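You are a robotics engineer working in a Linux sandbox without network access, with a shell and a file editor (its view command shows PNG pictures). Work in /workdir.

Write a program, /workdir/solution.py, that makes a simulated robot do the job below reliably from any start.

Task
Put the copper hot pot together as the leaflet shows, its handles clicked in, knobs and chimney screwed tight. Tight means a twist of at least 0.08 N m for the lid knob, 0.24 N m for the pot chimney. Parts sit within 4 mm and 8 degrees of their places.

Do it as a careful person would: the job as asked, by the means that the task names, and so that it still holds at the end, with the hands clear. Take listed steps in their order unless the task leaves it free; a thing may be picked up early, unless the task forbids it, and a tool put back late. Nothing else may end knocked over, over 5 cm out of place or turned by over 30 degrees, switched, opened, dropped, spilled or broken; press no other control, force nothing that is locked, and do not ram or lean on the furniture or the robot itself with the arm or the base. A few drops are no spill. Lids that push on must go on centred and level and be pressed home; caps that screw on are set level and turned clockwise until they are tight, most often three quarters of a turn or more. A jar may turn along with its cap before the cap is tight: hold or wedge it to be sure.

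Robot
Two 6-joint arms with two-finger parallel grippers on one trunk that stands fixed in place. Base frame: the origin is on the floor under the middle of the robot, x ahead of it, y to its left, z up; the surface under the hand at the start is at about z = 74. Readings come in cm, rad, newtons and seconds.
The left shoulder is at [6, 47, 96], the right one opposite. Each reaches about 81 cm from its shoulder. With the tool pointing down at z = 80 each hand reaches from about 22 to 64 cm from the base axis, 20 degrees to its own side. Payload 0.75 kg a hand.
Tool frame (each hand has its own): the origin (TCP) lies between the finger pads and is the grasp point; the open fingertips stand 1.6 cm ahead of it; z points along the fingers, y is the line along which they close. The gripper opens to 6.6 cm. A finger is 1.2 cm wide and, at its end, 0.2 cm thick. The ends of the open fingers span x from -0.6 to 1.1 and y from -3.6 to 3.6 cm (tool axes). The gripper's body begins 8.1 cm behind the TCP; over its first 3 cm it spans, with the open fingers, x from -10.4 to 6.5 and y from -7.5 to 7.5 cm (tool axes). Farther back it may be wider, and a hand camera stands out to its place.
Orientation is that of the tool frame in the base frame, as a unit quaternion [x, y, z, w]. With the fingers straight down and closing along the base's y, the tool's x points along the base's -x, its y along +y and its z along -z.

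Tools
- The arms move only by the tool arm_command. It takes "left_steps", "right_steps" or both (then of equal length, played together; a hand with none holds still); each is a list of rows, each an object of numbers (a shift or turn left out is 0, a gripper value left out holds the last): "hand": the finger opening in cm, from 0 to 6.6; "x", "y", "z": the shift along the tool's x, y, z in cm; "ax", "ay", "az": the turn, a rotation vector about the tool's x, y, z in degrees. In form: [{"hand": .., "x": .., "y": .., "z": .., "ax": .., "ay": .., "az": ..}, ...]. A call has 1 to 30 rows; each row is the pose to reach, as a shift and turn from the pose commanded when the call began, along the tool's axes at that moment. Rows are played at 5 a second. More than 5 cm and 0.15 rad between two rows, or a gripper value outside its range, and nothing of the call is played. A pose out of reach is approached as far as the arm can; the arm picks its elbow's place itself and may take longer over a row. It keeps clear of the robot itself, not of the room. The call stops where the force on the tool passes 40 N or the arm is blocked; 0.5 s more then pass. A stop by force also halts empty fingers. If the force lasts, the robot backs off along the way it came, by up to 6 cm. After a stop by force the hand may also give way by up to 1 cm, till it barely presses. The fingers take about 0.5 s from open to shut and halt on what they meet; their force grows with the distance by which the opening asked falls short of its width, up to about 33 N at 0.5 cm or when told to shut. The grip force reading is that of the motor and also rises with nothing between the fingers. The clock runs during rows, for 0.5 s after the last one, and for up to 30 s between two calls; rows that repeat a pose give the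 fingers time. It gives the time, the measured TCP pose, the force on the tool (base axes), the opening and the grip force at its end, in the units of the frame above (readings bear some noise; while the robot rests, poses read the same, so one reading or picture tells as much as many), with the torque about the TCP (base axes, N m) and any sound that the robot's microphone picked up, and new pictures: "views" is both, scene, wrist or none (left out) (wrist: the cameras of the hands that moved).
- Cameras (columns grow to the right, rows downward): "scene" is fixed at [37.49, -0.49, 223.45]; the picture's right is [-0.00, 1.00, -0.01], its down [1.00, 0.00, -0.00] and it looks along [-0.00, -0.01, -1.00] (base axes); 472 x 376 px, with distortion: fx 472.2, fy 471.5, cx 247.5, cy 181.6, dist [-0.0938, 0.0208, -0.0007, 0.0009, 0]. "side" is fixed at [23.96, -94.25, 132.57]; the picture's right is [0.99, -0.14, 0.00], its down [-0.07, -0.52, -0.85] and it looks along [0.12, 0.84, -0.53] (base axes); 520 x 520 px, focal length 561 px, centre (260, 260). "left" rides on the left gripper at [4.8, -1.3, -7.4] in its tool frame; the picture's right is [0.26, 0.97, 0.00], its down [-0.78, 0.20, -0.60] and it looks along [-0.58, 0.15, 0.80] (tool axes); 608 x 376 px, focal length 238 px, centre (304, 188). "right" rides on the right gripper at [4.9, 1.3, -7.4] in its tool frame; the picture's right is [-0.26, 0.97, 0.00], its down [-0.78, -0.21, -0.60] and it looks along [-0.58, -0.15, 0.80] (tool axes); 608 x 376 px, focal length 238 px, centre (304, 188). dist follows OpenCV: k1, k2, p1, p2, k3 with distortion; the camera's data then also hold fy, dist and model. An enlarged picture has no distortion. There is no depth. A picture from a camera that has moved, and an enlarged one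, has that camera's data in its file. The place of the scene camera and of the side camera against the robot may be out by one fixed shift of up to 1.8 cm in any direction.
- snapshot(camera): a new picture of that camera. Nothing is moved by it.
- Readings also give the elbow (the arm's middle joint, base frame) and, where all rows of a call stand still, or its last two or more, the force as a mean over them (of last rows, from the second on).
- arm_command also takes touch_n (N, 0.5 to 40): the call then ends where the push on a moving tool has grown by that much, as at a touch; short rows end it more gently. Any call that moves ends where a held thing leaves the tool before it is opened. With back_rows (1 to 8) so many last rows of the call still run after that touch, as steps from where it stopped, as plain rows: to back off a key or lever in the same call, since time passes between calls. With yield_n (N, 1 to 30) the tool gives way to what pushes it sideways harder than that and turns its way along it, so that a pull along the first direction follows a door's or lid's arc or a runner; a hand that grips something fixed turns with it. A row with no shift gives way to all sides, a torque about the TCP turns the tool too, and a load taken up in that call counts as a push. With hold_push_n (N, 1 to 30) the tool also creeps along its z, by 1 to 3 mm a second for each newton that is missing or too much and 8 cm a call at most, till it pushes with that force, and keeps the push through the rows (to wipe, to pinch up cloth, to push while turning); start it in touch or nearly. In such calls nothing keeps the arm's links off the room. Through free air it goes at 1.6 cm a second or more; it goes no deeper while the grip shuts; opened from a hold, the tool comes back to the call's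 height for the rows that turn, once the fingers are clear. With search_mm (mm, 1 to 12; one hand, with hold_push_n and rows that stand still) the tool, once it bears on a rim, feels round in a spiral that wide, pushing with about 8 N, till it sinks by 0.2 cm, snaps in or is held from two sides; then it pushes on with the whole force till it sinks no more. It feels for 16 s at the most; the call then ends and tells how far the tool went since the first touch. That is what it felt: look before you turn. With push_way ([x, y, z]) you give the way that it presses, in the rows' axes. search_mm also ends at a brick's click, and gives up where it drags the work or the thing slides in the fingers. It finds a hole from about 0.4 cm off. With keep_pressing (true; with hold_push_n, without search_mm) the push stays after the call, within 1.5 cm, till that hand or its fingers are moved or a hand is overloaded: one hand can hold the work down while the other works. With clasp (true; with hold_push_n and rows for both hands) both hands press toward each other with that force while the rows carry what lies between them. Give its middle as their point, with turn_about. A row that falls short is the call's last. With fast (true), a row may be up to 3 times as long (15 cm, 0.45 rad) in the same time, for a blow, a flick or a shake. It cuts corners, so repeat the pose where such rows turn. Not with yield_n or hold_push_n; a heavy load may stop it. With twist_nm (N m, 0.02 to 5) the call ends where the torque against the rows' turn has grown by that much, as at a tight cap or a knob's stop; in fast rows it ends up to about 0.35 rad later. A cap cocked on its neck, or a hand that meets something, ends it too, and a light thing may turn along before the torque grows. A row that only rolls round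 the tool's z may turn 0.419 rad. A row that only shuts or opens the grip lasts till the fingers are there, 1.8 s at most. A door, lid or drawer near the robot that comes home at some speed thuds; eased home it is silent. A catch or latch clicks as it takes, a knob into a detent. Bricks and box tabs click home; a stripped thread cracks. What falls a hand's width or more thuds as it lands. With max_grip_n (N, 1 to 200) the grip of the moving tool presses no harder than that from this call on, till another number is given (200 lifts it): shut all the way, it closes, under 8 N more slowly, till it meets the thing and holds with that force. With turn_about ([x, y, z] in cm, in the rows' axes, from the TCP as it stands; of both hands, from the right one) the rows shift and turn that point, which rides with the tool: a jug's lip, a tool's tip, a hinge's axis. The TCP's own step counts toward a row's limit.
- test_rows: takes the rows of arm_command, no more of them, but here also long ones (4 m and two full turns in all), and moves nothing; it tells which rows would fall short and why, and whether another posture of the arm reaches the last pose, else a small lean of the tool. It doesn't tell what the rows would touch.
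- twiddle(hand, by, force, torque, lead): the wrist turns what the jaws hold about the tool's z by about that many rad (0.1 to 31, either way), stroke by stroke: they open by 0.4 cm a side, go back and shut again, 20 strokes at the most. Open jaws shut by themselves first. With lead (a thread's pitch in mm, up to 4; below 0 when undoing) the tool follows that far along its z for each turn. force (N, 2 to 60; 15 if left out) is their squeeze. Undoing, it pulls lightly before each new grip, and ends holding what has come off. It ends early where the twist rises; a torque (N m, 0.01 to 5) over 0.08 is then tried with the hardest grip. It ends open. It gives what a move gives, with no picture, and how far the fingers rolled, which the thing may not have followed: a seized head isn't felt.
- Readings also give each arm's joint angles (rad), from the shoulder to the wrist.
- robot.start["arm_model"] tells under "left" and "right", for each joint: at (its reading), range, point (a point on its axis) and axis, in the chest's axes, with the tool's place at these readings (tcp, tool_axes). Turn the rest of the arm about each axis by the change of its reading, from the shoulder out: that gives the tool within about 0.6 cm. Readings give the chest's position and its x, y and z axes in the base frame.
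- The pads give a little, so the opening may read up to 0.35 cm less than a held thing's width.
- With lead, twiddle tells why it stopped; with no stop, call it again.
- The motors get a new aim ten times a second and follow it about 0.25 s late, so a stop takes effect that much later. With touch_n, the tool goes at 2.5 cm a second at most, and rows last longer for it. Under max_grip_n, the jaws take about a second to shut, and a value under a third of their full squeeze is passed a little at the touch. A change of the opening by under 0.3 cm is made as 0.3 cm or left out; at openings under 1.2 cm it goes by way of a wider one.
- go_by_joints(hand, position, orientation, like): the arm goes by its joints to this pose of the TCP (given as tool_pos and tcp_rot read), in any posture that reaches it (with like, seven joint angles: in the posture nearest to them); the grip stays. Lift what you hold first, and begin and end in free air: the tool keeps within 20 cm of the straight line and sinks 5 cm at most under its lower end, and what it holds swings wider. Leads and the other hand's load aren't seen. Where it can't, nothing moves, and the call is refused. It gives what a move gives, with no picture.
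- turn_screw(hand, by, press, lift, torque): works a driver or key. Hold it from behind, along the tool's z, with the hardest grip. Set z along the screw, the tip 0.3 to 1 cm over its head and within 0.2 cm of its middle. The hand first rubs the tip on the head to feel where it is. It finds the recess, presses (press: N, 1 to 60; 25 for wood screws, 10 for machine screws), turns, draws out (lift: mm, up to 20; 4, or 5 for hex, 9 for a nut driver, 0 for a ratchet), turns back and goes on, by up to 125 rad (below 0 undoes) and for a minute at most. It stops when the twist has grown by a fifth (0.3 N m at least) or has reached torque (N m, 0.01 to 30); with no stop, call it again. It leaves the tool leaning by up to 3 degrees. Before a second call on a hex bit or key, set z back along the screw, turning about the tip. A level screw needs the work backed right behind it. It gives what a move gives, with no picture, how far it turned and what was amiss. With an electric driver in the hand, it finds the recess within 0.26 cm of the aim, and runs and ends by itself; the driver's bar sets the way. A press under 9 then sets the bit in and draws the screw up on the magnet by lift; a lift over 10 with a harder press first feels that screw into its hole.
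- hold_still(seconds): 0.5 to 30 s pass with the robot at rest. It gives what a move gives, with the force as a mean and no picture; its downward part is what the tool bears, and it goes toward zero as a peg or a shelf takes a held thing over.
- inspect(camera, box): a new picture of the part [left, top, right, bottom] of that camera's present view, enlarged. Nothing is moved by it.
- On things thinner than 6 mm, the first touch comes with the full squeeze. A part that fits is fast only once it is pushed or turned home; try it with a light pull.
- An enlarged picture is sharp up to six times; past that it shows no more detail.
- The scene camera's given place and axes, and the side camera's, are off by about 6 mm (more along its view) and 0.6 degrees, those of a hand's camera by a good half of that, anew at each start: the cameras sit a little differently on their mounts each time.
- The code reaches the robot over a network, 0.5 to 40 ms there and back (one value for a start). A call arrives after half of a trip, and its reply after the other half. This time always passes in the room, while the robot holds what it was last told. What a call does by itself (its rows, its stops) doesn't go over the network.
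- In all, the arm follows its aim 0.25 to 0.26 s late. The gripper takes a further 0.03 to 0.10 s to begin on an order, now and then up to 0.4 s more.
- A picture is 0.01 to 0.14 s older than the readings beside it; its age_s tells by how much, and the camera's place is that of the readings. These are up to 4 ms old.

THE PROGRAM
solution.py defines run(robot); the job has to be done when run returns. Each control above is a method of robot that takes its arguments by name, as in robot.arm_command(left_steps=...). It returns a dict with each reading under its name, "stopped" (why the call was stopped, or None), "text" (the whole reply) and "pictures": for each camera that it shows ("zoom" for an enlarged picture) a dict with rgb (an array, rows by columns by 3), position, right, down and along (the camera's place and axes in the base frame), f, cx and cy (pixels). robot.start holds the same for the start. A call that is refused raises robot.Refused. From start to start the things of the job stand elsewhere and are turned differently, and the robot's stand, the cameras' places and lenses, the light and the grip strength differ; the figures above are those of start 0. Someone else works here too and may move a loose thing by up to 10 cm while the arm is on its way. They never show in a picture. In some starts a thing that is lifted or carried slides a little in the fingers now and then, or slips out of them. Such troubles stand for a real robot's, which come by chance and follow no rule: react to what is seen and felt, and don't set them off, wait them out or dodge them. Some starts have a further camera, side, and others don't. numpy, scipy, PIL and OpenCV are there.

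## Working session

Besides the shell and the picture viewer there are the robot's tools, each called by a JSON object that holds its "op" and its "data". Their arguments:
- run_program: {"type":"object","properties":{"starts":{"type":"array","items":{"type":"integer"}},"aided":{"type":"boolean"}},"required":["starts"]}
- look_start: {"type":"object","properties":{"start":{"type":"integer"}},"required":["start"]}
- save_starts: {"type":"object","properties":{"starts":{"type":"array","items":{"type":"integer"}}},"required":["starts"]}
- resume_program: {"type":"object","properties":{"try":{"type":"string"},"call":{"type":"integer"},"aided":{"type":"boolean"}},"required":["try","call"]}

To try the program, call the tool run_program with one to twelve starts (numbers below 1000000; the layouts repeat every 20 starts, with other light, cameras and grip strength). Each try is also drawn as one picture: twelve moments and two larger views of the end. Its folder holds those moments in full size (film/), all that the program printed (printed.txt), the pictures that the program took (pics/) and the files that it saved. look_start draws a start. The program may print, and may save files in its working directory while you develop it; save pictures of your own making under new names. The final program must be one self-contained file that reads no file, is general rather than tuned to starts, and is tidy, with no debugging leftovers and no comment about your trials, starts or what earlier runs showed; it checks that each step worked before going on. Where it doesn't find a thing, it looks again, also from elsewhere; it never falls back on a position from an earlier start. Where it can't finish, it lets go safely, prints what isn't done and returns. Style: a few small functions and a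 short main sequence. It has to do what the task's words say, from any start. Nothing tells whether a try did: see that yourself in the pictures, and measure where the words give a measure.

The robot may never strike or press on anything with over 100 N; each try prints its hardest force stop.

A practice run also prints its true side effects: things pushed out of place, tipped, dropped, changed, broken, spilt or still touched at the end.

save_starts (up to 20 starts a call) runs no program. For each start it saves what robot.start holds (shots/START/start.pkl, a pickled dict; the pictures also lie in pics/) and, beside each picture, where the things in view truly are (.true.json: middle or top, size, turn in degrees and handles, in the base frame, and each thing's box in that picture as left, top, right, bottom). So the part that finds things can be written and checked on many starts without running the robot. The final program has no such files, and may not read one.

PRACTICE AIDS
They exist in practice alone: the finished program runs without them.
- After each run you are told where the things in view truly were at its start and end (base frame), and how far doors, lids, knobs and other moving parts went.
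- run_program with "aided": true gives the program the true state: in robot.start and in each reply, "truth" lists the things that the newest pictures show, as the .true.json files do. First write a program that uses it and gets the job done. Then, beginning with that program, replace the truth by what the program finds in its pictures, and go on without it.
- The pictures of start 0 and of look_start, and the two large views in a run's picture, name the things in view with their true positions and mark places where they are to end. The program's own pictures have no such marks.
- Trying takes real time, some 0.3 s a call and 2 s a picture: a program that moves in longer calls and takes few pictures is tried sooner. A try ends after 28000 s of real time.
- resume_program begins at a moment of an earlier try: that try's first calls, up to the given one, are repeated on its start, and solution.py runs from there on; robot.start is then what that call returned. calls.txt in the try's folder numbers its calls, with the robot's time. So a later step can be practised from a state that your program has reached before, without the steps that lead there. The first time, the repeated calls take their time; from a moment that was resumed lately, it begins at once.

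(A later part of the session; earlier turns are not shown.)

```bash
cd /workdir && cat dev/d_arm.py dev/e_world.py
```

```text
# ---------------------------------------------------------------- the arms

JOINTS = [0, 1, 3, 4, 5, 6]
LEVER = np.array([1, 1, 1, 10, 10, 10.])
STIFFNESS = np.array([43, 265, 227, 78, 37, 10.4])
# A joint rests off its aim (mrad) by its sag, and trails it by its friction; both grow with the reach of the
# upper arm, the forearm and the hand (columns: constant, then per cm of each).
SAG = np.array([[0, 0, 0, 0], [.08, .523, .464, .266], [.04, 0, .256, -.084], [0, 0, 0, 0], [-.57, 0, 0, .274], [0, 0, 0, 0]])
DRAG = np.array([[3.2, 0, 0, 0], [8.4, .28, .2, .13], [7.3, 0, 0, 0], [1.6, 0, 0, 0], [2.5, 0, 0, .03], [3, 0, 0, 0]])
STIR, ROLL_DRAG = np.array([1.4, 1.3, 3, .5, 1.7, 1]) / 1000, .04


class Arm:
    """An arm with its soft joints; errors holds those of its joint angles, of its foot's place and of its tool."""

    def __init__(self, robot, side):
        self.robot, self.side = robot, side
        start, model = robot.start, robot.start["arm_model"][side]
        chest = frame_of(start["chest axes"], start["chest position"])
        self.zero, self.pivots = np.array(model["at"])[JOINTS], apply(chest, model["point"])[JOINTS]
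        axes = np.array(model["axis"])[JOINTS] @ chest[:3, :3].T
        self.axes, self.home = axes / norm(axes, axis=1, keepdims=True), chest @ frame_of(model["tool_axes"], model["tcp"])
        self.shoulder, self.mount = self.pivots[1], inv(self.home) @ camera_of(start["pictures"][side])
        self.clockwise = np.sign(self.axes[5] @ self.home[:3, 2])
        self.errors, self.carrier, self.q = np.zeros(15), None, self.zero
        self.aim, self.in_step, self.clicked = self.zero, False, False
        self.note(start)

    def chain(self, q):
        """Tool poses, Jacobians and joint places for rows of joint angles, as the robot reckons them."""
        q = np.atleast_2d(q)
        turn, shift, axes, places = np.eye(3)[None], np.zeros((len(q), 3)), [], []
        for axis, pivot, angle in zip(self.axes, self.pivots, (q - self.zero).T):
            places.append(turn @ pivot + shift)
            turn = turn @ Rotation.from_rotvec(angle[:, None] * axis).as_matrix()
            shift = places[-1] - turn @ pivot
            axes.append(turn @ axis)
        T = np.tile(np.eye(4), (len(q), 1, 1))
        T[:, :3, :3], T[:, :3, 3] = turn, shift
        T, axes, places = T @ self.home, np.stack(axes, 1), np.stack(places, 1)
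        return T, np.concatenate([np.cross(axes, T[:, None, :3, 3] - places), axes], 2).transpose(0, 2, 1), places

    def true_chain(self, q):
        T, J, places = self.chain(q + np.radians(self.errors[:6]))
        return pose(self.errors[6:9]) @ T @ pose(self.errors[9:12], self.errors[12:]), J, places + self.errors[6:9]

    @property
    def pose(self):
        return self.true_chain(self.q)[0][0]

    def slopes(self):
        """How the tool moves with each of the errors."""
        T, J, places = [a[0] for a in self.true_chain(self.q)]
        return np.c_[np.r_[np.radians(np.cross(places, J[3:].T).T), J[3:]], np.eye(6, 3), adjoint(T)]

    def amend(self, step):
        self.errors = self.errors + step

    def solve(self, goals, q, chain=None, rounds=12, damping=.02):
        """Joint angles near q for rows of poses, and by how much they miss them."""
        q = np.atleast_2d(q) + np.zeros((len(goals), 6))
        for _ in range(rounds):
            T, J, _ = (chain or self.true_chain)(q)
            miss, J = gap_between(T, goals) * LEVER, J * LEVER[:, None]
            back = J.transpose(0, 2, 1)
            step = np.linalg.solve(back @ J + damping ** 2 * np.eye(6), back @ miss[..., None])[..., 0]
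            q = q + step / np.maximum(1, abs(step[:, :5]).max(1, keepdims=True) / .4)
            q[:, 2] = np.maximum(q[:, 2], .3)
        return q, norm(miss, axis=1)

    def postures(self, goals):
        """The usual posture (elbow up, hand hanging) for rows of poses, and by how much it misses them."""
        out = goals[:, :2, 3] - 20 * goals[:, :2, 2] - self.shoulder[:2]
        then = self.pivots[4, :2] - self.shoulder[:2]
        swing = wrap(np.arctan2(out[:, 1], out[:, 0]) - np.arctan2(then[1], then[0]), 2 * np.pi)
        q = np.tile([self.zero[0], .4, 1.6, 0, 1.1, 0], (len(goals), 1))
        q[:, 0] += swing * self.axes[0, 2]
        hand = np.swapaxes(self.true_chain(q)[0][:, :3, :3], 1, 2) @ goals[:, :3, :3]
        q[:, 5] = np.arctan2(hand[:, 1, 0] - hand[:, 0, 1], hand[:, 0, 0] + hand[:, 1, 1]) * self.clockwise
        q, miss = self.solve(goals, q, rounds=12, damping=.3)
        q[:, 5] = wrap(q[:, 5], 2 * np.pi)
        return q, miss

    def strain(self, goals):
        """How awkward these poses are: a stretched elbow, a straight wrist, or a joint near its end."""
        q, miss = self.postures(goals)
        over = lambda excess: np.maximum(excess, 0)
        return (100 * over(miss - .02) + 12 * over(1.25 - q[:, 2]) ** 2 + 400 * over(.7 - q[:, 2]) ** 2
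                + 25 * over(.65 - q[:, 4]) ** 2 + 30 * over(abs(q[:, 5]) - 2.6) ** 2
                + 30 * over(q[:, 4] - 1.9) ** 2 + 30 * over(q[:, 2] - 2.7) ** 2)

    def note(self, reply):
        """Takes in the readings of a reply."""
        read = lambda name: np.array(reply[f"{self.side}_{name}"])
        T = pose(read("tool_pos"), Rotation.from_quat(read("tcp_rot")).as_rotvec(degrees=True))
        self.q = self.solve(T[None], read("joint angles")[JOINTS], self.chain, 3, .5)[0][0]
        self.gap, self.force, self.torque = float(read("finger_gap")), read("ft_force"), read("torque")

    def note_camera(self, picture):
        self.q = self.solve((camera_of(picture) @ inv(self.mount))[None], self.q, self.chain, 3, .5)[0][0]

    def lag(self, q, way, push):
        """How far the joints stay off their aims while they turn these ways (-1 to 1) and the tool pushes (N)."""
        T, J, places = self.chain(q)
        outward = np.cross(J[:, 3:, 1], (0, 0, 1))
        stations = np.stack([places[:, 1], places[:, 2], places[:, 4], T[:, :3, 3]], 1)
        reach = np.c_[np.ones(len(q)), (np.diff(stations, axis=1) * outward[:, None]).sum(2)]
        bent = (np.array(push)[:, None] * J[:, :3]).sum(1) / 100 / STIFFNESS
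        return (reach @ SAG.T - way * (reach @ DRAG.T)) / 1000 - bent

    def call(self, control, **arguments):
        """After a stop the commanded pose is known only roughly."""
        try:
            reply = getattr(self.robot, control)(**arguments)
        except self.robot.Refused as refusal:
            raise Mishap(f"a move was refused: {refusal}")
        self.note(reply)
        self.clicked = self.clicked or any(sound in reply["text"] for sound in ("click", "snap"))
        if reply["stopped"]:
            self.aim, self.in_step = self.at_ease(), False
        return reply

    def at_ease(self):
        """The joint aims that hold the arm where it is, with no push."""
        return self.q - self.lag(self.q[None], 0, (0, 0, 0))[0]

    def swing_to(self, aim):
        """Goes by the joints through free air, which also makes the commanded pose known."""
        T = self.chain(aim)[0][0]
        self.aim, self.in_step = aim, True
        self.call("go_by_joints", hand=self.side, position=T[:3, 3].tolist(),
                  orientation=Rotation.from_matrix(T[:3, :3]).as_quat().tolist(), like=np.insert(aim, 2, 0).tolist())

    def play(self, aims, rest=0, hand=None, **options):
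        """Sends joint aims as rows."""
        aims = np.vstack([aims] + [aims[-1]] * rest)
        for part in np.split(aims, range(30, len(aims), 30)):
            rows = [dict(zip(("x", "y", "z", "ax", "ay", "az", "hand"), [*D[:3, 3].tolist(), *turn_of(D).tolist()]
                             + [hand] * (hand is not None))) for D in inv(self.chain(self.aim)[0]) @ self.chain(part)[0]]
            self.aim = part[-1]
            reply = self.call("arm_command", **{self.side + "_steps": rows}, **options)
            if reply["stopped"]:
                raise Mishap(f"the {self.side} arm stopped: {reply['stopped']}")
        return reply

    def follow(self, path, speed, rest=2, push=(0, 0, 0), **options):
        """Runs along rows of joint angles at a speed in cm/s, with each joint's aim ahead by its lag."""
        way = np.clip(np.diff(np.vstack([self.q, path]), axis=0) * len(path) / STIR, -1, 1)
        aims = np.vstack([self.aim, path - self.lag(path, way, push)])
        sent, meant = [gap_between(T[:-1], T[1:]) for T in (self.chain(aims)[0], self.chain(np.vstack([self.q, path]))[0])]
        rows = np.max([norm(sent[:, :3], axis=1) / 4.3, norm(sent[:, 3:], axis=1) / .13, norm(meant[:, :3], axis=1) * 5 / speed], 0)
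        rows = np.r_[0, np.cumsum(rows + 1e-9)]
        times = np.linspace(0, rows[-1], int(rows[-1]) + 2)[1:]
        return self.play(np.array([np.interp(times, rows, a) for a in aims.T]).T, rest, **options)

    def line(self, q, end, count=12, level=True):
        """Joint angles between two postures that keep the tool on a straight line, and what it holds level."""
        share = np.linspace(0, 1, count + 1)[:, None]
        path = q + share * (end - q)
        poses = self.true_chain(path)[0]
        poses[:, :3, 3] = poses[0, :3, 3] + share * (poses[-1, :3, 3] - poses[0, :3, 3])
        if level:
            yaw = np.unwrap([yaw_of(T) for T in poses @ inv(poses[0])], period=360)[-1]
            turns = pose(turn=share * (0, 0, yaw)) @ pose(turn=share * turn_of(at(yaw=-yaw) @ poses[-1] @ inv(poses[0])))
            poses[:, :3, :3] = (turns @ poses[0])[:, :3, :3]
        return self.solve(poses[1:], path[1:], rounds=8, damping=.5)[0]

    def move(self, *goals, speed=18., **options):
        """Goes through the poses on straight lines."""
        q, path = self.q, []
        for goal in goals:
            near = norm(gap_between(self.true_chain(q)[0][0], goal) * LEVER) < 4
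            end, miss = self.solve(goal[None], q, rounds=5, damping=.3) if near else self.postures(goal[None])
            if miss[0] > 1:
                raise Mishap(f"a pose is out of the {self.side} arm's reach")
            path.append(self.line(q, end[0]))
            q = end[0]
        return self.follow(np.vstack(path), speed, **options)

    def reach(self, goal, point=(0, 0, 0), within=.1, speed=10., tries=4, **options):
        """Goes to a pose and corrects till a point of the tool is there, sideways most of all."""
        for _ in range(tries):
            self.move(goal, speed=speed, **options)
            miss = norm((apply(goal, point) - apply(self.pose, point)) * (1, 1, .4))
            if miss < within:
                break
        return miss

    def grip(self, gap, rest=2, force=200.):
        self.play(self.aim[None], rest, float(gap), max_grip_n=force)

    def roll(self, by):
        """Turns the wrist alone (rad, clockwise); gives the torque that it then meets."""
        self.play(self.aim + np.outer(np.linspace(0, by, int(abs(by) / .35) + 2)[1:], np.eye(6)[5] * self.clockwise))
        return self.torque[2] - ROLL_DRAG

    @property
    def rolled(self):
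        return self.aim[5] * self.clockwise


# ---------------------------------------------------------------- what is known of the room

TABLE, TRAY = 74., 74.4
GRAIN = np.array([.012, .012, .012, .08, .08, .08])
WOBBLE = np.array([.03, .03, .03, .12, .12, .1])


class Thing:
    """A shape (or a camera) whose pose is known in the frame of what carries it."""

    def __init__(self, kind, local, carrier=None):
        self.kind, self.shape, self.local, self.carrier = kind, SHAPES.get(kind), local, carrier
        self.placed, self.confirmed, self.base, self.seat, self.home = False, False, None, None, None

    @property
    def pose(self):
        return self.carrier.pose @ self.local if self.carrier else self.local

    @property
    def goal(self):
        """Where a part is to end: at its seat on its base."""
        return self.base.pose @ self.seat

    @property
    def offset(self):
        return inv(self.goal) @ self.pose

    def slopes(self):
        return adjoint(self.pose)

    def amend(self, step):
        self.local = self.local @ pose(step[:3], step[3:])


class World:
    """The arms, cameras and things, with one covariance for all their errors (a Kalman filter)."""

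    def __init__(self, robot):
        self.robot, self.slots, self.doubt, self.things = robot, {}, np.zeros((0, 0)), []
        self.pot = self.front = None
        self.arms = self.left, self.right = Arm(robot, "left"), Arm(robot, "right")
        self.lenses = {name: (one["f"], (one["cx"], one["cy"]), np.array(one["rgb"].shape[1::-1]))
                       for name, one in robot.start["pictures"].items()}
        self.overhead = self.add(Thing("camera", camera_of(robot.start["pictures"]["scene"])), [1.2, 1.2, 1.4, .5, .5, .5])
        for arm in self.arms:
            self.add(arm, [.9, .5, .6, 2.5, 1.8, 1.8, .6, .3, .2, .08, .08, .1, .3, .3, .5])
            arm.eye = self.add(Thing("camera", arm.mount, arm), [.25, .25, .35, .3, .3, .3])
            arm.fingers, arm.last_look = self.add(Thing("fingers", np.eye(4), arm), np.zeros(6)), arm.q

    def add(self, member, spread):
        self.slots[member] = np.arange(len(spread)) + len(self.doubt)
        self.doubt = np.pad(self.doubt, (0, len(spread)))
        self.blur(member, spread)
        if getattr(member, "shape", None):
            self.things.append(member)
        return member

    def blur(self, member, spread, frame=None):
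        """Adds doubt along and about a member's own axes, or those of a frame."""
        k, root = self.slots[member][-len(spread):], np.diag(spread)
        if frame is not None:
            root = adjoint(inv(member.pose) @ frame) @ root
        self.doubt[np.ix_(k, k)] += root @ root.T

    def hand_over(self, thing, carrier, T, spread, frame=None):
        """The thing is now at T on a new carrier (None is the table)."""
        thing.carrier, thing.local = carrier, inv(carrier.pose) @ T if carrier else T
        self.doubt[self.slots[thing]] = self.doubt[:, self.slots[thing]] = 0
        self.blur(thing, spread, frame)

    def flip(self, thing):
        """A thing turns out to stand half a turn round."""
        k, signs = self.slots[thing], np.array([-1, -1, 1, -1, -1, 1])
        thing.local = thing.local @ at(yaw=180)
        self.doubt[k] *= signs[:, None]
        self.doubt[:, k] *= signs

    def other(self, arm):
        return self.left if arm is self.right else self.right

    def all(self, kind):
        return [thing for thing in self.things if thing.kind == kind]

    def family(self, thing):
        """A thing and all that rests on it."""
        return [thing] + [kin for child in self.things if child.carrier is thing for kin in self.family(child)]

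    def slopes(self, thing, eye):
        """How a thing moves, in its own frame and as seen by a camera, with each of the errors."""
        slopes = np.zeros((6, len(self.doubt)))
        for member, sign in ((thing, 1), (eye, -1)):
            while member:
                slopes[:, self.slots[member]] += sign * member.slopes()
                member = member.carrier
        return adjoint(inv(thing.pose)) @ slopes

    def gain(self, things, eye):
        slopes = np.vstack([self.slopes(thing, eye) for thing in things])
        doubt = slopes @ self.doubt @ slopes.T + np.diag(np.tile(GRAIN ** 2, len(things)))
        return slopes, doubt, self.doubt @ slopes.T @ inv(doubt)

    def amend(self, step):
        for member, k in self.slots.items():
            member.amend(step[k])

    def outlines(self, view, things, most=350):
        """The visible marks of those of the things that show."""
        solids = [view.solid(thing.shape, thing.pose) for thing in view.fingers + self.things]
        marks = {thing: view.outline(thing.shape, thing.pose, solids, 6. if thing.shape.radius > 9 else 4.) for thing in things}
        marks = {thing: m[m[:, 0, 2] > -3.3] if thing in view.fingers else m for thing, m in marks.items()}
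        return {thing: m[::len(m) // most + 1] for thing, m in marks.items() if len(m) >= 8}

    def marks_of(self, view, leader, group):
        """The visible marks of a group of things, in the frame of one of them."""
        marks = [apply(inv(leader.pose) @ thing.pose, m) for thing, m in self.outlines(view, group).items()]
        return np.vstack(marks + [np.zeros((0, 2, 3))])

    def spot(self, view, thing, spreads, frame):
        """How well a thing shows in a picture. Where it shows badly, and well after a motion in a frame within
        one of the spreads, it is taken to have moved."""
        marks, inner = self.marks_of(view, thing, self.family(thing)), inv(frame) @ thing.pose
        if len(marks) < 20:
            return 1.
        marks, doubt = apply(inner, marks), adjoint(inner) @ self.gain([thing], view.eye)[1] @ adjoint(inner).T

        def best_within(spread, count):
            motion = view.search(marks, frame, doubt + np.diag(spread) ** 2, count, .008)
            T = frame @ pose(motion[:3], motion[3:])
            return view.agreement(marks, T[None])[0], T @ inner

        best = near = best_within(np.zeros(6), 600)[0]
        mark('spot', kind=thing.kind, near=near, count=len(marks))
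        for spread, bad, good in zip(spreads, (.45, .2), (.4, .5)):
            score, T = best_within(spread, 3000) if best < bad else (0, None)
            if score > max(best + .15, good):
                mark('spot', kind=thing.kind, far=score, motion=gap_between(thing.pose, T) * (1, 1, 1, 57, 57, 57))
                best, thing.local = score, thing.local @ inv(thing.pose) @ T
                self.blur(thing, np.multiply(spread, .5), frame)
        return best

    def scan_yaw(self, view, thing, half):
        """Finds how a nearly round thing is turned, from those of its lines that move when it turns."""
        start, tries, found = thing.local, pose(turn=span(15, 1.)[:, None] * (0, 0, 1)), []
        for yaw in span(half - 15, 30):
            thing.local = start @ at(yaw=yaw)
            marks = self.marks_of(view, thing, self.family(thing))
            pull = abs(view.evidence(marks, thing.pose, 2)[0][:, 5])
            score = view.agreement(marks[pull > .25 * np.percentile(pull, 97)], thing.pose @ tries, 1.5)
            found.append((score.max(), thing.local @ tries[score.argmax()]))
        thing.local = max(found, key=lambda one: one[0])[1]
        mark('yaw', by=yaw_of(inv(start) @ thing.local), scores=np.array([one[0] for one in found]))

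    def refine(self, view, things, sought=(), reaches=(6, 3, 3)):
        """Fits the things to a picture, after a search for each (leader, followers, count) of sought.

        Returns how well each one agrees with the picture."""
        total = np.zeros(len(self.doubt))
        for leader, group, count in sought:
            _, doubt, gain = self.gain([leader], view.eye)
            step = gain @ view.search(self.marks_of(view, leader, group), leader.pose, doubt, count)
            self.amend(step)
            total += step
        marks = self.outlines(view, things)
        for reach in reaches if marks else ():
            slopes, doubt, gain = self.gain(marks, view.eye)
            J, offsets, strength = zip(*[view.evidence(m, thing.pose, reach) for thing, m in marks.items()])
            motion, information = settle(block_diag(*J), np.vstack(offsets), np.vstack(strength), inv(doubt),
                                         -slopes @ total, np.geomspace(reach / 2, max(.7, reach / 6), 8))
            step = gain @ (motion + slopes @ total) - total
            self.amend(step)
            total += step
        if marks:
            self.doubt -= gain @ (doubt - inv(information)) @ gain.T
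            self.doubt = (self.doubt + self.doubt.T) / 2
        return {thing: view.agreement(m, thing.pose[None])[0] for thing, m in marks.items()}

    def picture(self, name, eye, points):
        """A new picture; if points are given, an enlarged one of the part that shows them."""
        if points is None:
            return self.robot.snapshot(camera=name)["pictures"][name]
        (f, centre, full), local = self.lenses[name], apply(inv(eye.pose), points)
        uv = f * local[:, :2] / np.maximum(local[:, 2:], 1) + centre
        size = full * min(1, (np.ptp(uv, axis=0) / full).max())
        corner = np.clip((uv.min(0) + uv.max(0) - size) / 2, 0, full - size)
        return self.robot.inspect(camera=name, box=np.r_[corner, corner + size].astype(int).tolist())["pictures"]["zoom"]

    def hand_view(self, arm, about=None):
        """The picture of a hand's camera, or an enlarged one of the 15 cm about a point."""
        ends = None if about is None else about + np.outer((-7.5, 7.5), arm.eye.pose[:3, 0])
        picture = self.picture(arm.side, arm.eye, ends)
        arm.note_camera(picture)
        self.blur(arm, WOBBLE * min(1.5, .3 + 3 * norm(arm.q - arm.last_look) ** .5))
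        arm.last_look, arm.fingers.shape = arm.q, Shape(*finger_pieces(arm.gap))
        return View(picture, arm.eye)

    def overhead_view(self, T=None, half=(0, 0)):
        """The scene camera's picture, or an enlarged one of a rectangle about T."""
        corners = None if T is None else apply(T, lattice([-half[0], half[0]], [-half[1], half[1]], [0, 6]))
        return View(self.picture("scene", self.overhead, corners), self.overhead)
```

```bash
cd /workdir && cat dev/f_survey.py dev/g_plan.py
```

```text
# ---------------------------------------------------------------- finding things with the scene camera

KIT = {"lid": 2, "pan": 1, "chimney": 1, "cap": 1, "pipe": 1, "charcoal": 1, "grate": 1, "knob": 2, "divider": 4, "handle": 2}
# The turn after which a thing looks the same from above, and the turn between two tries; the others are round.
TURNS = {"tray": (180, 3), "lid": (360, 10), "pan": (360, 8), "grate": (60, 20), "charcoal": (60, 15),
         "divider": (180, 10), "handle": (180, 15)}


def flat(xy, yaw=0.):
    """A spread for something that stands on the table."""
    return [xy, xy, .03, .1, .1, yaw]


def tints(view):
    return np.moveaxis(np.log(cv2.GaussianBlur(view.rgb.astype(np.float32), (0, 0), .8) + 6), 2, 0)


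def cue(view, kind):
    """Where the top of a thin part may show from afar (0 to 1): a handle's is golden, a divider's is a bright line."""
    red, _, blue = tints(view)
    if view.fingers or kind not in ("handle", "divider"):
        return np.zeros_like(red)
    if kind == "handle":
        return np.clip((red - blue - np.median(red - blue) - .15) / .4, 0, 1)
    return np.clip((cv2.morphologyEx(blue, cv2.MORPH_TOPHAT, np.ones((7, 7))) - .15) / .6, 0, 1)


def silhouette(view, shape, T):
    mask = np.zeros(view.rgb.shape[:2], np.uint8)
    faces = view.solid(shape, T)
    for face in np.round(view.pixels(faces[faces[..., 2].min(1) > 1]) * 4).astype(np.int32):
        cv2.fillConvexPoly(mask, face, 1, shift=2)
    return mask


def without(view, things):
    """A picture without the edges that these things explain."""
    plain = copy.copy(view)
    for thing in things + view.fingers:
        plain.free = plain.free * (1 - cv2.dilate(silhouette(view, thing.shape, thing.pose), np.ones((5, 5))))
    plain.dx, plain.dy, plain.fields = view.dx * np.atleast_3d(plain.free), view.dy * np.atleast_3d(plain.free), {}
    return plain


def candidates(view, kind, T, half, count=1, step=.4, shape=None):
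    """The poses within a rectangle about T where a shape fits the picture best, with their scores. A hand's
    picture is fuller of chance edges, so it counts for less."""
    shape, (period, turn), hint = shape or SHAPES[kind], TURNS.get(kind, (1e-3, 1e-3)), cue(view, kind) * view.free
    top = np.c_[np.linspace(-1, 1, 9) * (2.6 if kind == "divider" else 1.4), np.zeros(9), np.full(9, shape.points[:, 2].max() - .1)]
    wide = round(.8 * step * view.f / norm(view.camera[:3, 3] - T[:3, 3]) + .5)

    def score(poses, T, blur, most):
        uv = view.project(top @ poses[:, :3, :3].transpose(0, 2, 1) + poses[:, None, :3, 3]).astype(np.float32)
        lit = cv2.remap(cv2.dilate(hint, np.ones((blur, blur))), uv, None, cv2.INTER_LINEAR).mean(1)
        return view.agreement(view.outline(shape, T, [view.solid(shape, T)], 2.), poses, blur, most) + .7 * lit

    places, yaws = apply(T, lattice(span(half[0], step), span(half[1], step), [0])), np.arange(0, period, turn)
    tries, found = [pose(places, (0, 0, yaw)) for yaw in yaws], []
    scores = np.array([score(poses, at(*T[:3, 3], yaw), wide, 50 if len(places) > 200 else 400) for poses, yaw in zip(tries, yaws)])
    for _ in range(count):
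        k, place = np.unravel_index(scores.argmax(), scores.shape)
        scores[:, norm(places - places[place], axis=1) < 2] = -1
        best = tries[k][place]
        for share in (1, .3):
            near = lattice(*[span(1.5 * step, .5 * step)] * 2, [0], [0], [0], span(turn, turn / 3)) * share
            near = best @ pose(near[:, :3], near[:, 3:])
            fine = score(near, best, 1, 300)
            best = near[fine.argmax()]
        found.append((fine.max() - .15 * len(view.fingers), best))
    return found


def find_trays(view):
    """The poses of the two trays: where there is much green, and a rim about it."""
    red, green, blue = tints(view)
    green, found = np.minimum(green - red, 1.5 * (green - blue) + .15), []
    mask, places = (green > .45 * np.percentile(green, 96)).astype(np.float32), lattice(range(15, 95), range(-90, 90), [TABLE])
    plan = cv2.remap(mask, view.project(places).astype(np.float32).reshape(80, 180, 2), None, cv2.INTER_LINEAR)
    cover = cv2.blur(plan, (33, 33), borderType=cv2.BORDER_CONSTANT).ravel()
    for _ in range(3):
        place = places[cover.argmax()]
        found += candidates(view, "tray", at(*place), (4.5, 4.5), step=.5) if cover.max() > .2 else []
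        cover[norm(places - place, axis=1) < 36] = 0
    mark('trays', scores=np.array([one[0] for one in found]))
    return [T for score, T in sorted(found, key=lambda one: -one[0])[:2] if score > .3]


def find_front(world, view):
    """Where the table's front edge runs: the first long straight edge before the trays."""
    trays = np.array([tray.pose[:2, 3] for tray in world.all("tray")])
    marks = np.array([[(0, y, 0), (0, y + .05, 0)] for y in np.linspace(trays[:, 1].min(), trays[:, 1].max(), 120)])
    tries = lattice(trays[:, 0].min() - np.arange(16, 26, .15), [0], [TABLE], [0], [0], span(3, .3))
    score = view.agreement(marks, pose(tries[:, :3], tries[:, 3:]))
    return tries[np.argmax(score > .9 * score.max()), 0]


def missing(world):
    return [kind for kind, count in KIT.items() if len(world.all(kind)) < count]


def find_parts(world, views, trays):
    """Adds the missing parts that show in pictures of the trays."""
    views = [without(view, [t for t in world.things if t.kind != "tray"]) for view in views]
    for kind in missing(world):
        found = [(*one, tray) for view, tray in zip(views, trays)
                 for one in candidates(view, kind, tray.pose @ at(z=TRAY - TABLE), (15.5, 14.5), KIT[kind] + 2)]
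        for score, T, tray in sorted(found, key=lambda one: -one[0]):
            if score > .3 and kind in missing(world) and all(norm(T[:2, 3] - t.pose[:2, 3]) > 2.5 for t in world.all(kind)):
                part = world.add(Thing(kind, inv(tray.pose) @ T, tray), flat(4, 5))
                if kind == "lid":
                    world.add(Thing("stud", at(0, -6.46, .1), part), flat(.02))
        views = [without(view, world.all(kind)) for view in views]


def survey(world):
    """Finds the trays, the pot and the parts."""
    for _ in range(4):
        whole = world.overhead_view()
        found = find_trays(whole)
        if len(found) == 2:
            break
    else:
        raise Mishap("the trays are not to be found")
    trays = [world.add(Thing("tray", T), flat(5, 5)) for T in found]
    views = [world.overhead_view(tray.pose, (18, 17)) for tray in trays]
    rough = candidates(whole, "pot", at(45, np.mean([tray.pose[1, 3] for tray in trays]), TABLE), (20, 20), 1, .6)[0][1]
    close = world.overhead_view(rough, (13, 13))
    world.pot = world.add(Thing("pot", candidates(close, "pot", rough, (2.4, 2.4))[0][1]), flat(5, 5))
    world.scan_yaw(close, world.pot, 90)
    for view in [close] + views:
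        world.refine(view, [world.pot] + trays, reaches=(4, 2))
    world.front = find_front(world, whole)
    find_parts(world, views, trays)
    for view in views:
        world.refine(view, world.things, reaches=(2, 2))
    for thing in world.things:
        world.blur(thing, flat(.08, .7))


# ---------------------------------------------------------------- choosing grips and ways

Part = namedtuple("Part", "point width headings depth rest aside", defaults=(0., (0, 0)))
ROUND = range(0, 360, 15)
# Where a part is gripped, its width there, the headings to take it from, how deep it goes into its seat, how far
# above that it may come to rest before it is pressed or screwed home, and how it keeps off the pot's tube on the way.
PARTS = {"pot": Part((0, 0, 14.1), 6.06, range(15, 360, 30), 1.), "pan": Part((0, -7.17, 2.05), 1.6, range(45, 136, 15), 1.),
         "grate": Part((0, 0, 7.2), .96, ROUND, 6.02), "charcoal": Part((0, 0, 6.7), 3.55, range(30, 360, 60), 7.6),
         "divider": Part((0, 0, 4.1), .26, [180], 4.5, aside=(.3, 0)), "handle": Part((0, 0, 5.15), .78, [0, 180], 1.36, .25),
         "lid": Part((0, -6.46, 2.5), .56, ROUND, .9, .15, (0, -.4)), "knob": Part((0, 0, 1.85), 2.76, ROUND, 1.3, .3),
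         "chimney": Part((0, 0, 5.7), 5.06, ROUND, 1.1, .7), "pipe": Part((0, 0, 3.8), 5.06, ROUND, 1.02),
         "cap": Part((0, 0, 2.7), 1.76, ROUND, .75)}
# The least torque (N m) of a tight thread, and the height at which the part is held to turn it.
THREADS = {"knob": (.08, 1.4), "chimney": (.24, 5.7)}
PAD, BACK = at(z=.9), at(z=-4)
PITCHES = (-15, 0, 8, 16, 24, 31, 38, 44)
PLATFORM = lattice([10, 14, 18], span(60, 1.5), [83])


def grips(kind, pitches=PITCHES):
    """The tool's poses in a part's frame."""
    part = PARTS[kind]
    return np.array([hand_pose(np.add(part.point, (0, 0, abs(pitch) / 150)), heading, pitch) @ inv(PAD)
                     for pitch in pitches for heading in part.headings])


def opening(kind):
    return min(6.6, PARTS[kind].width + 1.8)


def obstacles(world, without=()):
    return np.vstack([PLATFORM] + [apply(t.pose, t.shape.cloud) for t in world.things if t not in without])


def crowding(tool, gap, cloud):
    """A cost for points that come near the fingers, the gripper's body or its camera."""
    x, y, z = apply(inv(tool), cloud[norm(cloud - tool[:3, 3], axis=1) < 19]).T
    up, y = np.clip(1.6 - z, 0, 6.4) / 6.4, abs(y)
    fingers = np.max([-.6 - 1.9 * up - x, x - 1.1 - 1.75 * up, y - gap / 2 - .3 - 2.8 * up, gap / 2 - y, z - 1.6], 0)
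    body = np.max([-10.4 - x, x - 6.5, y - 7.5, z + 8.1], 0)
    room = np.min([fingers, body - .4, np.sqrt((x - 4.8) ** 2 + y ** 2 + (z + 8.4) ** 2) - 2.8], initial=9)
    return 6 * max(.8 - room, 0) ** 2 + 30 * max(-room, 0)


def awkwardness(arm, poses):
    """The strain of an array of poses, each different one worked out once."""
    flat_poses = poses.reshape(-1, 4, 4)
    _, first, back = np.unique(np.round(flat_poses * 30).reshape(-1, 16), axis=0, return_index=True, return_inverse=True)
    return arm.strain(flat_poses[first])[back].reshape(poses.shape[:-2])


def choose(world, arm, thing, goals, holds, extra=0.):
    """The cheapest way for an arm to take a thing and bring it to one of the goals: its cost, grip and goal."""
    kind, cloud = thing.kind, obstacles(world, world.family(thing))
    before = at(0, -15, 2) if kind == "pan" else at(z=PARTS[kind].depth + 1.5)
    picks, places = thing.pose @ holds, goals[:, None] @ holds
    slant = (1 + holds[:, 2, 2]) / .075 + 4 * (kind in THREADS) * (holds[:, 2, 2] > -.995)
    cost = (np.maximum(awkwardness(arm, picks), awkwardness(arm, at(z=3) @ picks)) + slant
            + np.maximum(awkwardness(arm, places), awkwardness(arm, (goals @ before)[:, None] @ holds))
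            + .3 * norm((picks - places)[..., :2, 0], axis=-1) + extra)
    best = np.inf, None, None
    for k in np.argsort(cost, axis=None)[:250]:
        g, h = np.unravel_index(k, cost.shape)
        if cost[g, h] >= best[0]:
            break
        total = cost[g, h] + crowding(picks[h], opening(kind), cloud) + crowding(places[g, h], opening(kind) - .8, cloud)
        if total < best[0]:
            best = total, holds[h], goals[g]
    return best


def hand_points(gap):
    """Points on the fingertips and on the underside of the gripper and its camera."""
    return np.vstack([lattice([-.6, 1.1], [-gap / 2, gap / 2], [1.6]), lattice([-2, 2.4], [-gap / 2 - 2, gap / 2 + 2], [-3]),
                      lattice(np.linspace(-10.4, 6.5, 7), np.linspace(-7.5, 7.5, 7), [-8.1]), lattice([3, 7], [-2, 2], [-6])])


def skyline(cloud):
    """A function that gives the greatest height within about 2 cm of places."""
    cell = lambda places: tuple(np.clip(np.round(places[..., :2] + (0, 100)), 0, 199).astype(int).T)
    top = np.full((200, 200), TRAY)
    np.maximum.at(top, cell(cloud), cloud[:, 2])
    top = cv2.dilate(top, cv2.getStructuringElement(cv2.MORPH_ELLIPSE, (5, 5)))
    return lambda places: top[cell(places)].T


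def way_over(world, arm, goal, margin=2.5):
    """Joint angles that take the tool, with what it holds, over everything between it and a pose."""
    load = world.family(arm)[1:]
    points = np.vstack([hand_points(arm.gap)] + [apply(inv(arm.pose) @ t.pose, t.shape.cloud) for t in load])
    end, miss = arm.postures(goal[None])
    if miss[0] > 1:
        raise Mishap(f"a place is out of the {arm.side} arm's reach")
    path = np.vstack([arm.q, arm.line(arm.q, end[0], 30, bool(load))])
    poses = arm.true_chain(path)[0]
    swept = points @ poses[:, :3, :3].transpose(0, 2, 1) + poses[:, None, :3, 3]
    level = poses[:, 2, 3] + np.maximum((skyline(obstacles(world, load))(swept) + margin - swept[..., 2]).max(1), 0)
    level = np.minimum(np.maximum.accumulate(level), np.maximum.accumulate(level[::-1])[::-1])
    poses[:, 2, 3] = (level - .6 * norm(poses[:, None, :2, 3] - poses[:, :2, 3], axis=2)).max(1)
    return arm.solve(poses, path, rounds=6, damping=.3)[0]
```

```bash
cd /workdir && cat dev/h_moves.py
```

```text
# ---------------------------------------------------------------- taking, carrying and letting go

# Spreads of a thing as it is gripped, after it has slid a little or a lot in the fingers, and when it sits askew.
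IN_GRIP, SLID = (.08, .03, .08, .5, .7, .5), [(.3, .02, .4, .5, 4, 1), (.5, .02, .8, 1, 15, 5)]
ASKEW = [(.2, .2, .5, 3, 3, 3), (.6, .6, 2, 10, 10, 10)]
ON_CUT_EDGE = pose((-1.78, 0, .49), (0, 44.3, 0))


def look(world, arm, *sought, about=None):
    """Fits all things to a new picture of a hand's camera, in which the sought ones have to show."""
    view = world.hand_view(arm, about)
    for thing in sought:
        held = thing.carrier is arm
        spreads = SLID if held else ASKEW if thing in world.family(world.pot)[1:] else [flat(.5, 3)]
        if world.spot(view, thing, spreads, arm.pose @ PAD if held else thing.pose) < (.1 if held or thing.confirmed else .25):
            raise Mishap(f"the {thing.kind} is not where it should be")
    world.refine(view, world.things, [(thing, world.family(thing), 1000) for thing in sought])
    return view


def focus(thing):
    """Where a close look at a part goes; a lid needs the whole picture."""
    return None if thing.kind == "lid" else apply(thing.pose, thing.shape.middle)


def travel(world, arm, goal, speed=16.):
    """Goes up, over everything and down to a pose."""
    path = way_over(world, arm, goal)
    top, end = arm.true_chain(path[[0, -1]])[0]
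    if top[2, 3] > arm.pose[2, 3] + .5:
        arm.follow(arm.line(arm.q, path[0], 4), 8., rest=1)
    if not arm.in_step:
        arm.swing_to(arm.aim)
    arm.follow(path[1:], speed, rest=1)
    if norm(arm.pose[:2, 3] - end[:2, 3]) > 2.5:
        raise Mishap(f"the {arm.side} hand met something on its way")
    if norm(arm.pose[:3, 3] - goal[:3, 3]) > .5:
        arm.move(goal, speed=7.)


def parking_place(arm):
    """Over the robot's stand, out of the way and out of the scene camera's sight."""
    side = np.sign(arm.shoulder[1])
    return hand_pose((11, 27 * side, 105), -90 * side)


def park(world, arm):
    if norm((arm.pose - parking_place(arm))[:2, 3]) > 5:
        travel(world, arm, parking_place(arm), 24.)


def held_by(world, arm):
    return next((thing for thing in world.things if thing.carrier is arm), None)


def free_arms(world):
    return [arm for arm in world.arms if not held_by(world, arm)]


def go_to_see(world, T, back, height, headings):
    """Takes the hand that gets there most easily to where its camera sees a place along one of the headings."""
    tries = [(arm, T @ at(yaw=heading) @ hand_pose((-back, 0, height))) for arm in free_arms(world) for heading in headings]
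    arm, goal = min(tries, key=lambda one: one[0].strain(one[1][None])[0])
    park(world, world.other(arm))
    travel(world, arm, goal)
    return arm


def best_arm(world, thing, *plans):
    """The free arm, grip and goal that suit one of the plans best; the other arm makes way."""
    tries = [(arm, *choose(world, arm, thing, *plan)) for arm in free_arms(world) for plan in plans]
    arm, _, hold, goal = min(tries, key=lambda one: one[1])
    park(world, world.other(arm))
    return arm, hold, goal


def holds(arm, thing):
    return -.45 < arm.gap - PARTS[thing.kind].width < .3 and arm.gap > .08


def take(world, arm, thing, hold):
    """Grips a thing."""
    near = lambda: thing.pose @ hold @ at(z=-2.4)
    travel(world, arm, thing.pose @ hold @ BACK)
    look(world, arm, thing)
    arm.reach(near(), within=.2, tries=2)
    look(world, arm, thing, about=apply(thing.pose, PARTS[thing.kind].point))
    arm.reach(near(), within=.15, tries=2, hand=opening(thing.kind))
    if arm.reach(thing.pose @ hold, speed=4., within=.12, tries=3) > .35:
        raise Mishap(f"the fingers do not get round the {thing.kind}")
    arm.grip(0, rest=5)
    if not holds(arm, thing):
        raise Mishap(f"the fingers closed to {arm.gap:.2f} cm on the {thing.kind}")
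    if thing.carrier:
        world.blur(thing.carrier, flat(.08, .3))
    if thing.home is None:
        thing.home = thing.pose
    off = inv(arm.pose) @ thing.pose @ hold
    centred = pose(off[:3, 3] * (1, 0, 1), turn_of(off) * (0, 1, 0))
    world.hand_over(thing, arm, arm.pose @ centred @ inv(hold), IN_GRIP, arm.pose @ PAD)


def lift(world, arm, thing):
    """Draws a gripped part straight up, out of its holder, and sees how it lies in the fingers."""
    world.left.clicked = world.right.clicked = False
    arm.move(at(z=3) @ arm.pose, speed=4.)
    look(world, arm, thing, about=focus(thing))


def let_go(world, arm, thing, carrier, T):
    """Opens the fingers and draws them back; the thing is then at T."""
    arm.play(arm.at_ease()[None], 1)
    arm.grip(min(6.6, PARTS[thing.kind].width + 1), rest=3)
    world.hand_over(thing, carrier, T, (.15, .15, .1, .7, .7, 1.5) if carrier else flat(.15, 1.5))
    thing.confirmed = False
    arm.move(arm.pose @ BACK, speed=6.)
    arm.grip(6.6)


def tool_for(thing, T):
    """The tool's pose that brings a held thing to T."""
    return T @ inv(thing.local)


def put_down(world, arm, thing, goal):
    travel(world, arm, tool_for(thing, goal @ at(z=3)))
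    look(world, arm, thing)
    arm.reach(tool_for(thing, goal @ at(z=.5)), within=.25, speed=5., tries=2)
    arm.move(tool_for(thing, goal @ at(z=-.2)), speed=2.)
    let_go(world, arm, thing, None, upright(thing.pose, goal[2, 3]))
    look(world, arm, thing)


# ---------------------------------------------------------------- first looks

def calibrate(world, arm):
    """Learns how a hand and its camera really stand, from its fingers and from the tray on its side."""
    tray = min(world.all("tray"), key=lambda t: abs(t.pose[1, 3] - arm.shoulder[1]))
    travel(world, arm, hand_pose((tray.pose[0, 3] - 14, tray.pose[1, 3], 96)))
    view = world.hand_view(arm)
    world.refine(view, [arm.fingers], [(arm.fingers, [arm.fingers], 600)], (6, 4, 3))
    world.refine(view, world.things, [(tray, world.things, 5000)])
    travel(world, arm, hand_pose((tray.pose[0, 3] - 4, tray.pose[1, 3], 93), 90 * np.sign(arm.shoulder[1])))
    world.refine(world.hand_view(arm), [arm.fingers] + world.things, [(tray, world.things, 1500)])


def find_door(world):
    """From above the pot looks the same both ways round; a look under its bowl tells where the door is."""
    pot = world.pot
    arm = go_to_see(world, pot.pose, 20, 14, (90, 270))
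    if (inv(pot.pose) @ arm.pose)[1, 3] > 0:
        world.flip(pot)
    view = look(world, arm, pot)
    marks = view.outline(pot.shape, pot.pose, [view.solid(pot.shape, pot.pose)], 1.)
    rails = marks[(marks[:, 0, 2] < 1.2) & (abs(marks[:, 0, 0]) < 2.7) & (abs(marks[:, 1, 1] - marks[:, 0, 1]) > .049)]
    score = view.agreement(rails, np.array([pot.pose @ at(yaw=yaw) for yaw in span(2, .5)])).max()
    mark('door', score=score)
    if score < 0:
        world.flip(pot)


def views_of(world, T, half, top):
    """Pictures of a place: from above and then, as long as more are wanted, from a hand on two sides."""
    yield world.overhead_view(T, half)
    for headings in ((0, 180), (90, 270)):
        yield world.hand_view(go_to_see(world, at(*T[:3, 3]), 14 + top / 2, 22, headings))


def find_the_rest(world):
    """Looks again for the parts that have not shown."""
    for tray in world.all("tray"):
        views = views_of(world, tray.pose, (18, 17), 2)
        while missing(world) and (view := next(views, None)):
            find_parts(world, [view], [tray])
            world.refine(view, world.things, reaches=(2, 2))
    if missing(world):
        raise Mishap(f"not to be found: {', '.join(missing(world))}")


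def find_again(world, thing):
    """Finds a thing that may have been moved or dropped."""
    half, T = 13 + thing.shape.radius, upright(thing.pose, TABLE if thing is world.pot else TRAY)
    whole = Shape(*[put((t.shape.points, t.shape.faces), inv(thing.pose) @ t.pose) for t in world.family(thing)])
    others = [t for t in world.things if t not in world.family(thing) and t.carrier not in world.arms]
    for view in views_of(world, T, (half, half), whole.points[:, 2].max()):
        score, found = candidates(without(view, others), thing.kind, T, (12, 12), shape=whole)[0]
        mark('again', kind=thing.kind, score=score, by=(inv(T) @ found)[:2, 3], yaw=yaw_of(inv(T) @ found))
        if score > .25:
            break
    else:
        raise Mishap(f"the {thing.kind} is not to be found")
    period = TURNS.get(thing.kind, (1e-3,))[0]
    trays = [tray for tray in world.all("tray") if (abs(apply(inv(tray.pose), found[:3, 3])[:2]) < (17, 16)).all()]
    found = at(*found[:2, 3], TRAY if trays else TABLE, yaw_of(T) + wrap(yaw_of(found) - yaw_of(T), period))
    thing.confirmed = norm(found[:2, 3] - T[:2, 3]) < .8
    world.hand_over(thing, trays[0] if trays else None, found, flat(1, 4))
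    if thing is world.pot:
        world.scan_yaw(view, thing, 60)
    world.refine(view, world.things, reaches=(2, 2))
    world.blur(thing, flat(.15, 1))


def size_up(world, thing):
    """Looks from two sides at a part that has fallen: it may stand raised or askew, a divider on its cut edge."""
    T, family, views, found = thing.pose, world.family(thing), Views(), []
    for headings in ((90, 270), (0, 180)):
        arm = go_to_see(world, T @ at(*thing.shape.middle[:2]), 5, thing.shape.middle[2] + thing.shape.radius + 5, headings)
        views.append(world.hand_view(arm))
        world.refine(views[-1], [t for t in world.things if t not in family])
        views[-1].eye = Thing("camera", views[-1].camera)
    stances = [(np.eye(4), flat(.6, 3), .1), (at(z=.7), (.6, .6, .6, 6, 6, 3), 0)]
    for stance, spread, favour in stances + [(ON_CUT_EDGE, (1, .5, .05, 1.5, 1, 3), .05)] * (thing.kind == "divider"):
        world.hand_over(thing, thing.carrier, T @ stance, spread)
        marks = [apply(stance, world.marks_of(view, thing, family)) for view in views]
        motion = views.search(marks, T, np.diag(spread) ** 2, 3000)
        best = T @ pose(motion[:3], motion[3:])
        found.append((views.agreement(marks, best[None])[0] + favour, best @ stance, np.multiply(spread, .3)))
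    score, best, spread = max(found, key=lambda one: one[0])
    mark('stance', kind=thing.kind, scores=np.array([one[0] for one in found]), z=best[2, 3] - T[2, 3], tilt=tilt_of(best))
    if score < .35:
        raise Mishap(f"the {thing.kind} does not stand")
    world.hand_over(thing, thing.carrier, best, spread, upright(best, best[2, 3]))


# ---------------------------------------------------------------- the pot's place

def work_place(world):
    """A place between the trays, near the table's front, that both arms reach and where the pot can turn."""
    rims = np.vstack([apply(tray.pose, tray.shape.cloud) for tray in world.all("tray")])
    places = lattice([max(world.front + 9.5, 31.5)], span(20, .25), [TABLE])
    room = norm(places[:, None, :2] - rims[:, :2], axis=2).min(1)
    left, right = [norm(places[:, :2] - arm.shoulder[:2], axis=1) for arm in world.arms]
    return places[np.argmin(abs(left - right - 8) + 20 * np.maximum(14.1 - room, 0))]


def steady(tools, way):
    """Whether the pot can be drawn straight along a way. It tips unless that is the line on which the fingers close."""
    return abs(tools[..., :3, 1] @ way) > .8 * norm(way)


def move_pot(world, yaw):
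    """Brings the pot to the work place and turns it to a yaw, in as many grips as that takes."""
    pot, place, short = world.pot, work_place(world), np.arange(-180, 180, 15)
    for _ in range(6):
        way = place - pot.pose[:3, 3]
        if norm(way) < 2 and abs(wrap(yaw_of(pot.pose) - yaw)) < 7:
            return
        slow = lambda holds: 4 * (norm(way) > 3) * ~steady(pot.pose @ holds, way)
        low, any_pitch = grips("pot", (0, 8, 16)), grips("pot")
        turned = np.array([at(*place, yaw + one) for one in short]), low, slow(low) + (4 * (short != 0) + abs(short) / 45)[:, None]
        drawn = at(*place, yaw_of(pot.pose))[None], any_pitch, slow(any_pitch) + (9 if norm(way) > 3 else 99)
        arm, hold, goal = best_arm(world, pot, turned, drawn)
        take(world, arm, pot, hold)
        slide_pot(world, arm, goal)
    raise Mishap("the pot does not get to the work place")


def walk(arm, way, turn):
    """Shifts and turns the gripped pot while pushing it to and fro; so it neither tips nor slips in the fingers."""
    centre, start = apply(arm.pose, PAD[:3, 3]), arm.pose
    count = int(max(abs(turn) / 10, norm(way) / .7)) + 2
    for k in range(1, count + 2):
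        side, share = (-1) ** k, min(k / count, 1)
        T = at(*centre + share * way, share * turn) @ pose(-centre) @ start
        arm.move(T @ at(y=1.5 * side * (k <= count)), speed=5., rest=2 * (k > count), push=1.8 * side * T[:3, 1])


def slide_pot(world, arm, goal):
    """Slides the gripped pot to a place, then turns it. It is too heavy to lift, and it lags behind the fingers."""
    pot = world.pot
    for stage in range(9):
        now = upright(pot.pose, TABLE)
        way, turn = (goal - now)[:3, 3], yaw_of(inv(now) @ goal)
        crept = norm(apply(inv(PAD) @ pot.local, PARTS["pot"].point)) > .45 or tilt_of(pot.pose) > 2.5
        far = norm(way) > 3
        end = (pose(way) if far else goal @ inv(now)) @ arm.pose
        if stage and (crept or norm(way) < 1.2 and abs(turn) < 5) or arm.strain(end[None])[0] > 25:
            break
        if far and steady(arm.pose, way):
            arm.move(end, speed=5., push=1.8 * way / norm(way))
        elif far:
            walk(arm, way * min(1, 7 / norm(way)), 0)
        else:
            rolled = np.degrees(arm.q[5] - arm.postures(end[None])[0][0, 5]) * arm.clockwise
            walk(arm, way, np.clip(rolled + wrap(turn - rolled), -95, 95))
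        world.hand_over(pot, arm, upright(pot.pose, TABLE), (.3, .1, .2, .7, 2, 2), arm.pose @ PAD)
        view = world.hand_view(arm)
        world.scan_yaw(view, pot, 15 if far else 45)
        world.refine(view, world.family(pot), [(pot, world.family(pot), 2500)])
    let_go(world, arm, pot, None, upright(pot.pose, TABLE))
    look(world, arm, pot)
```

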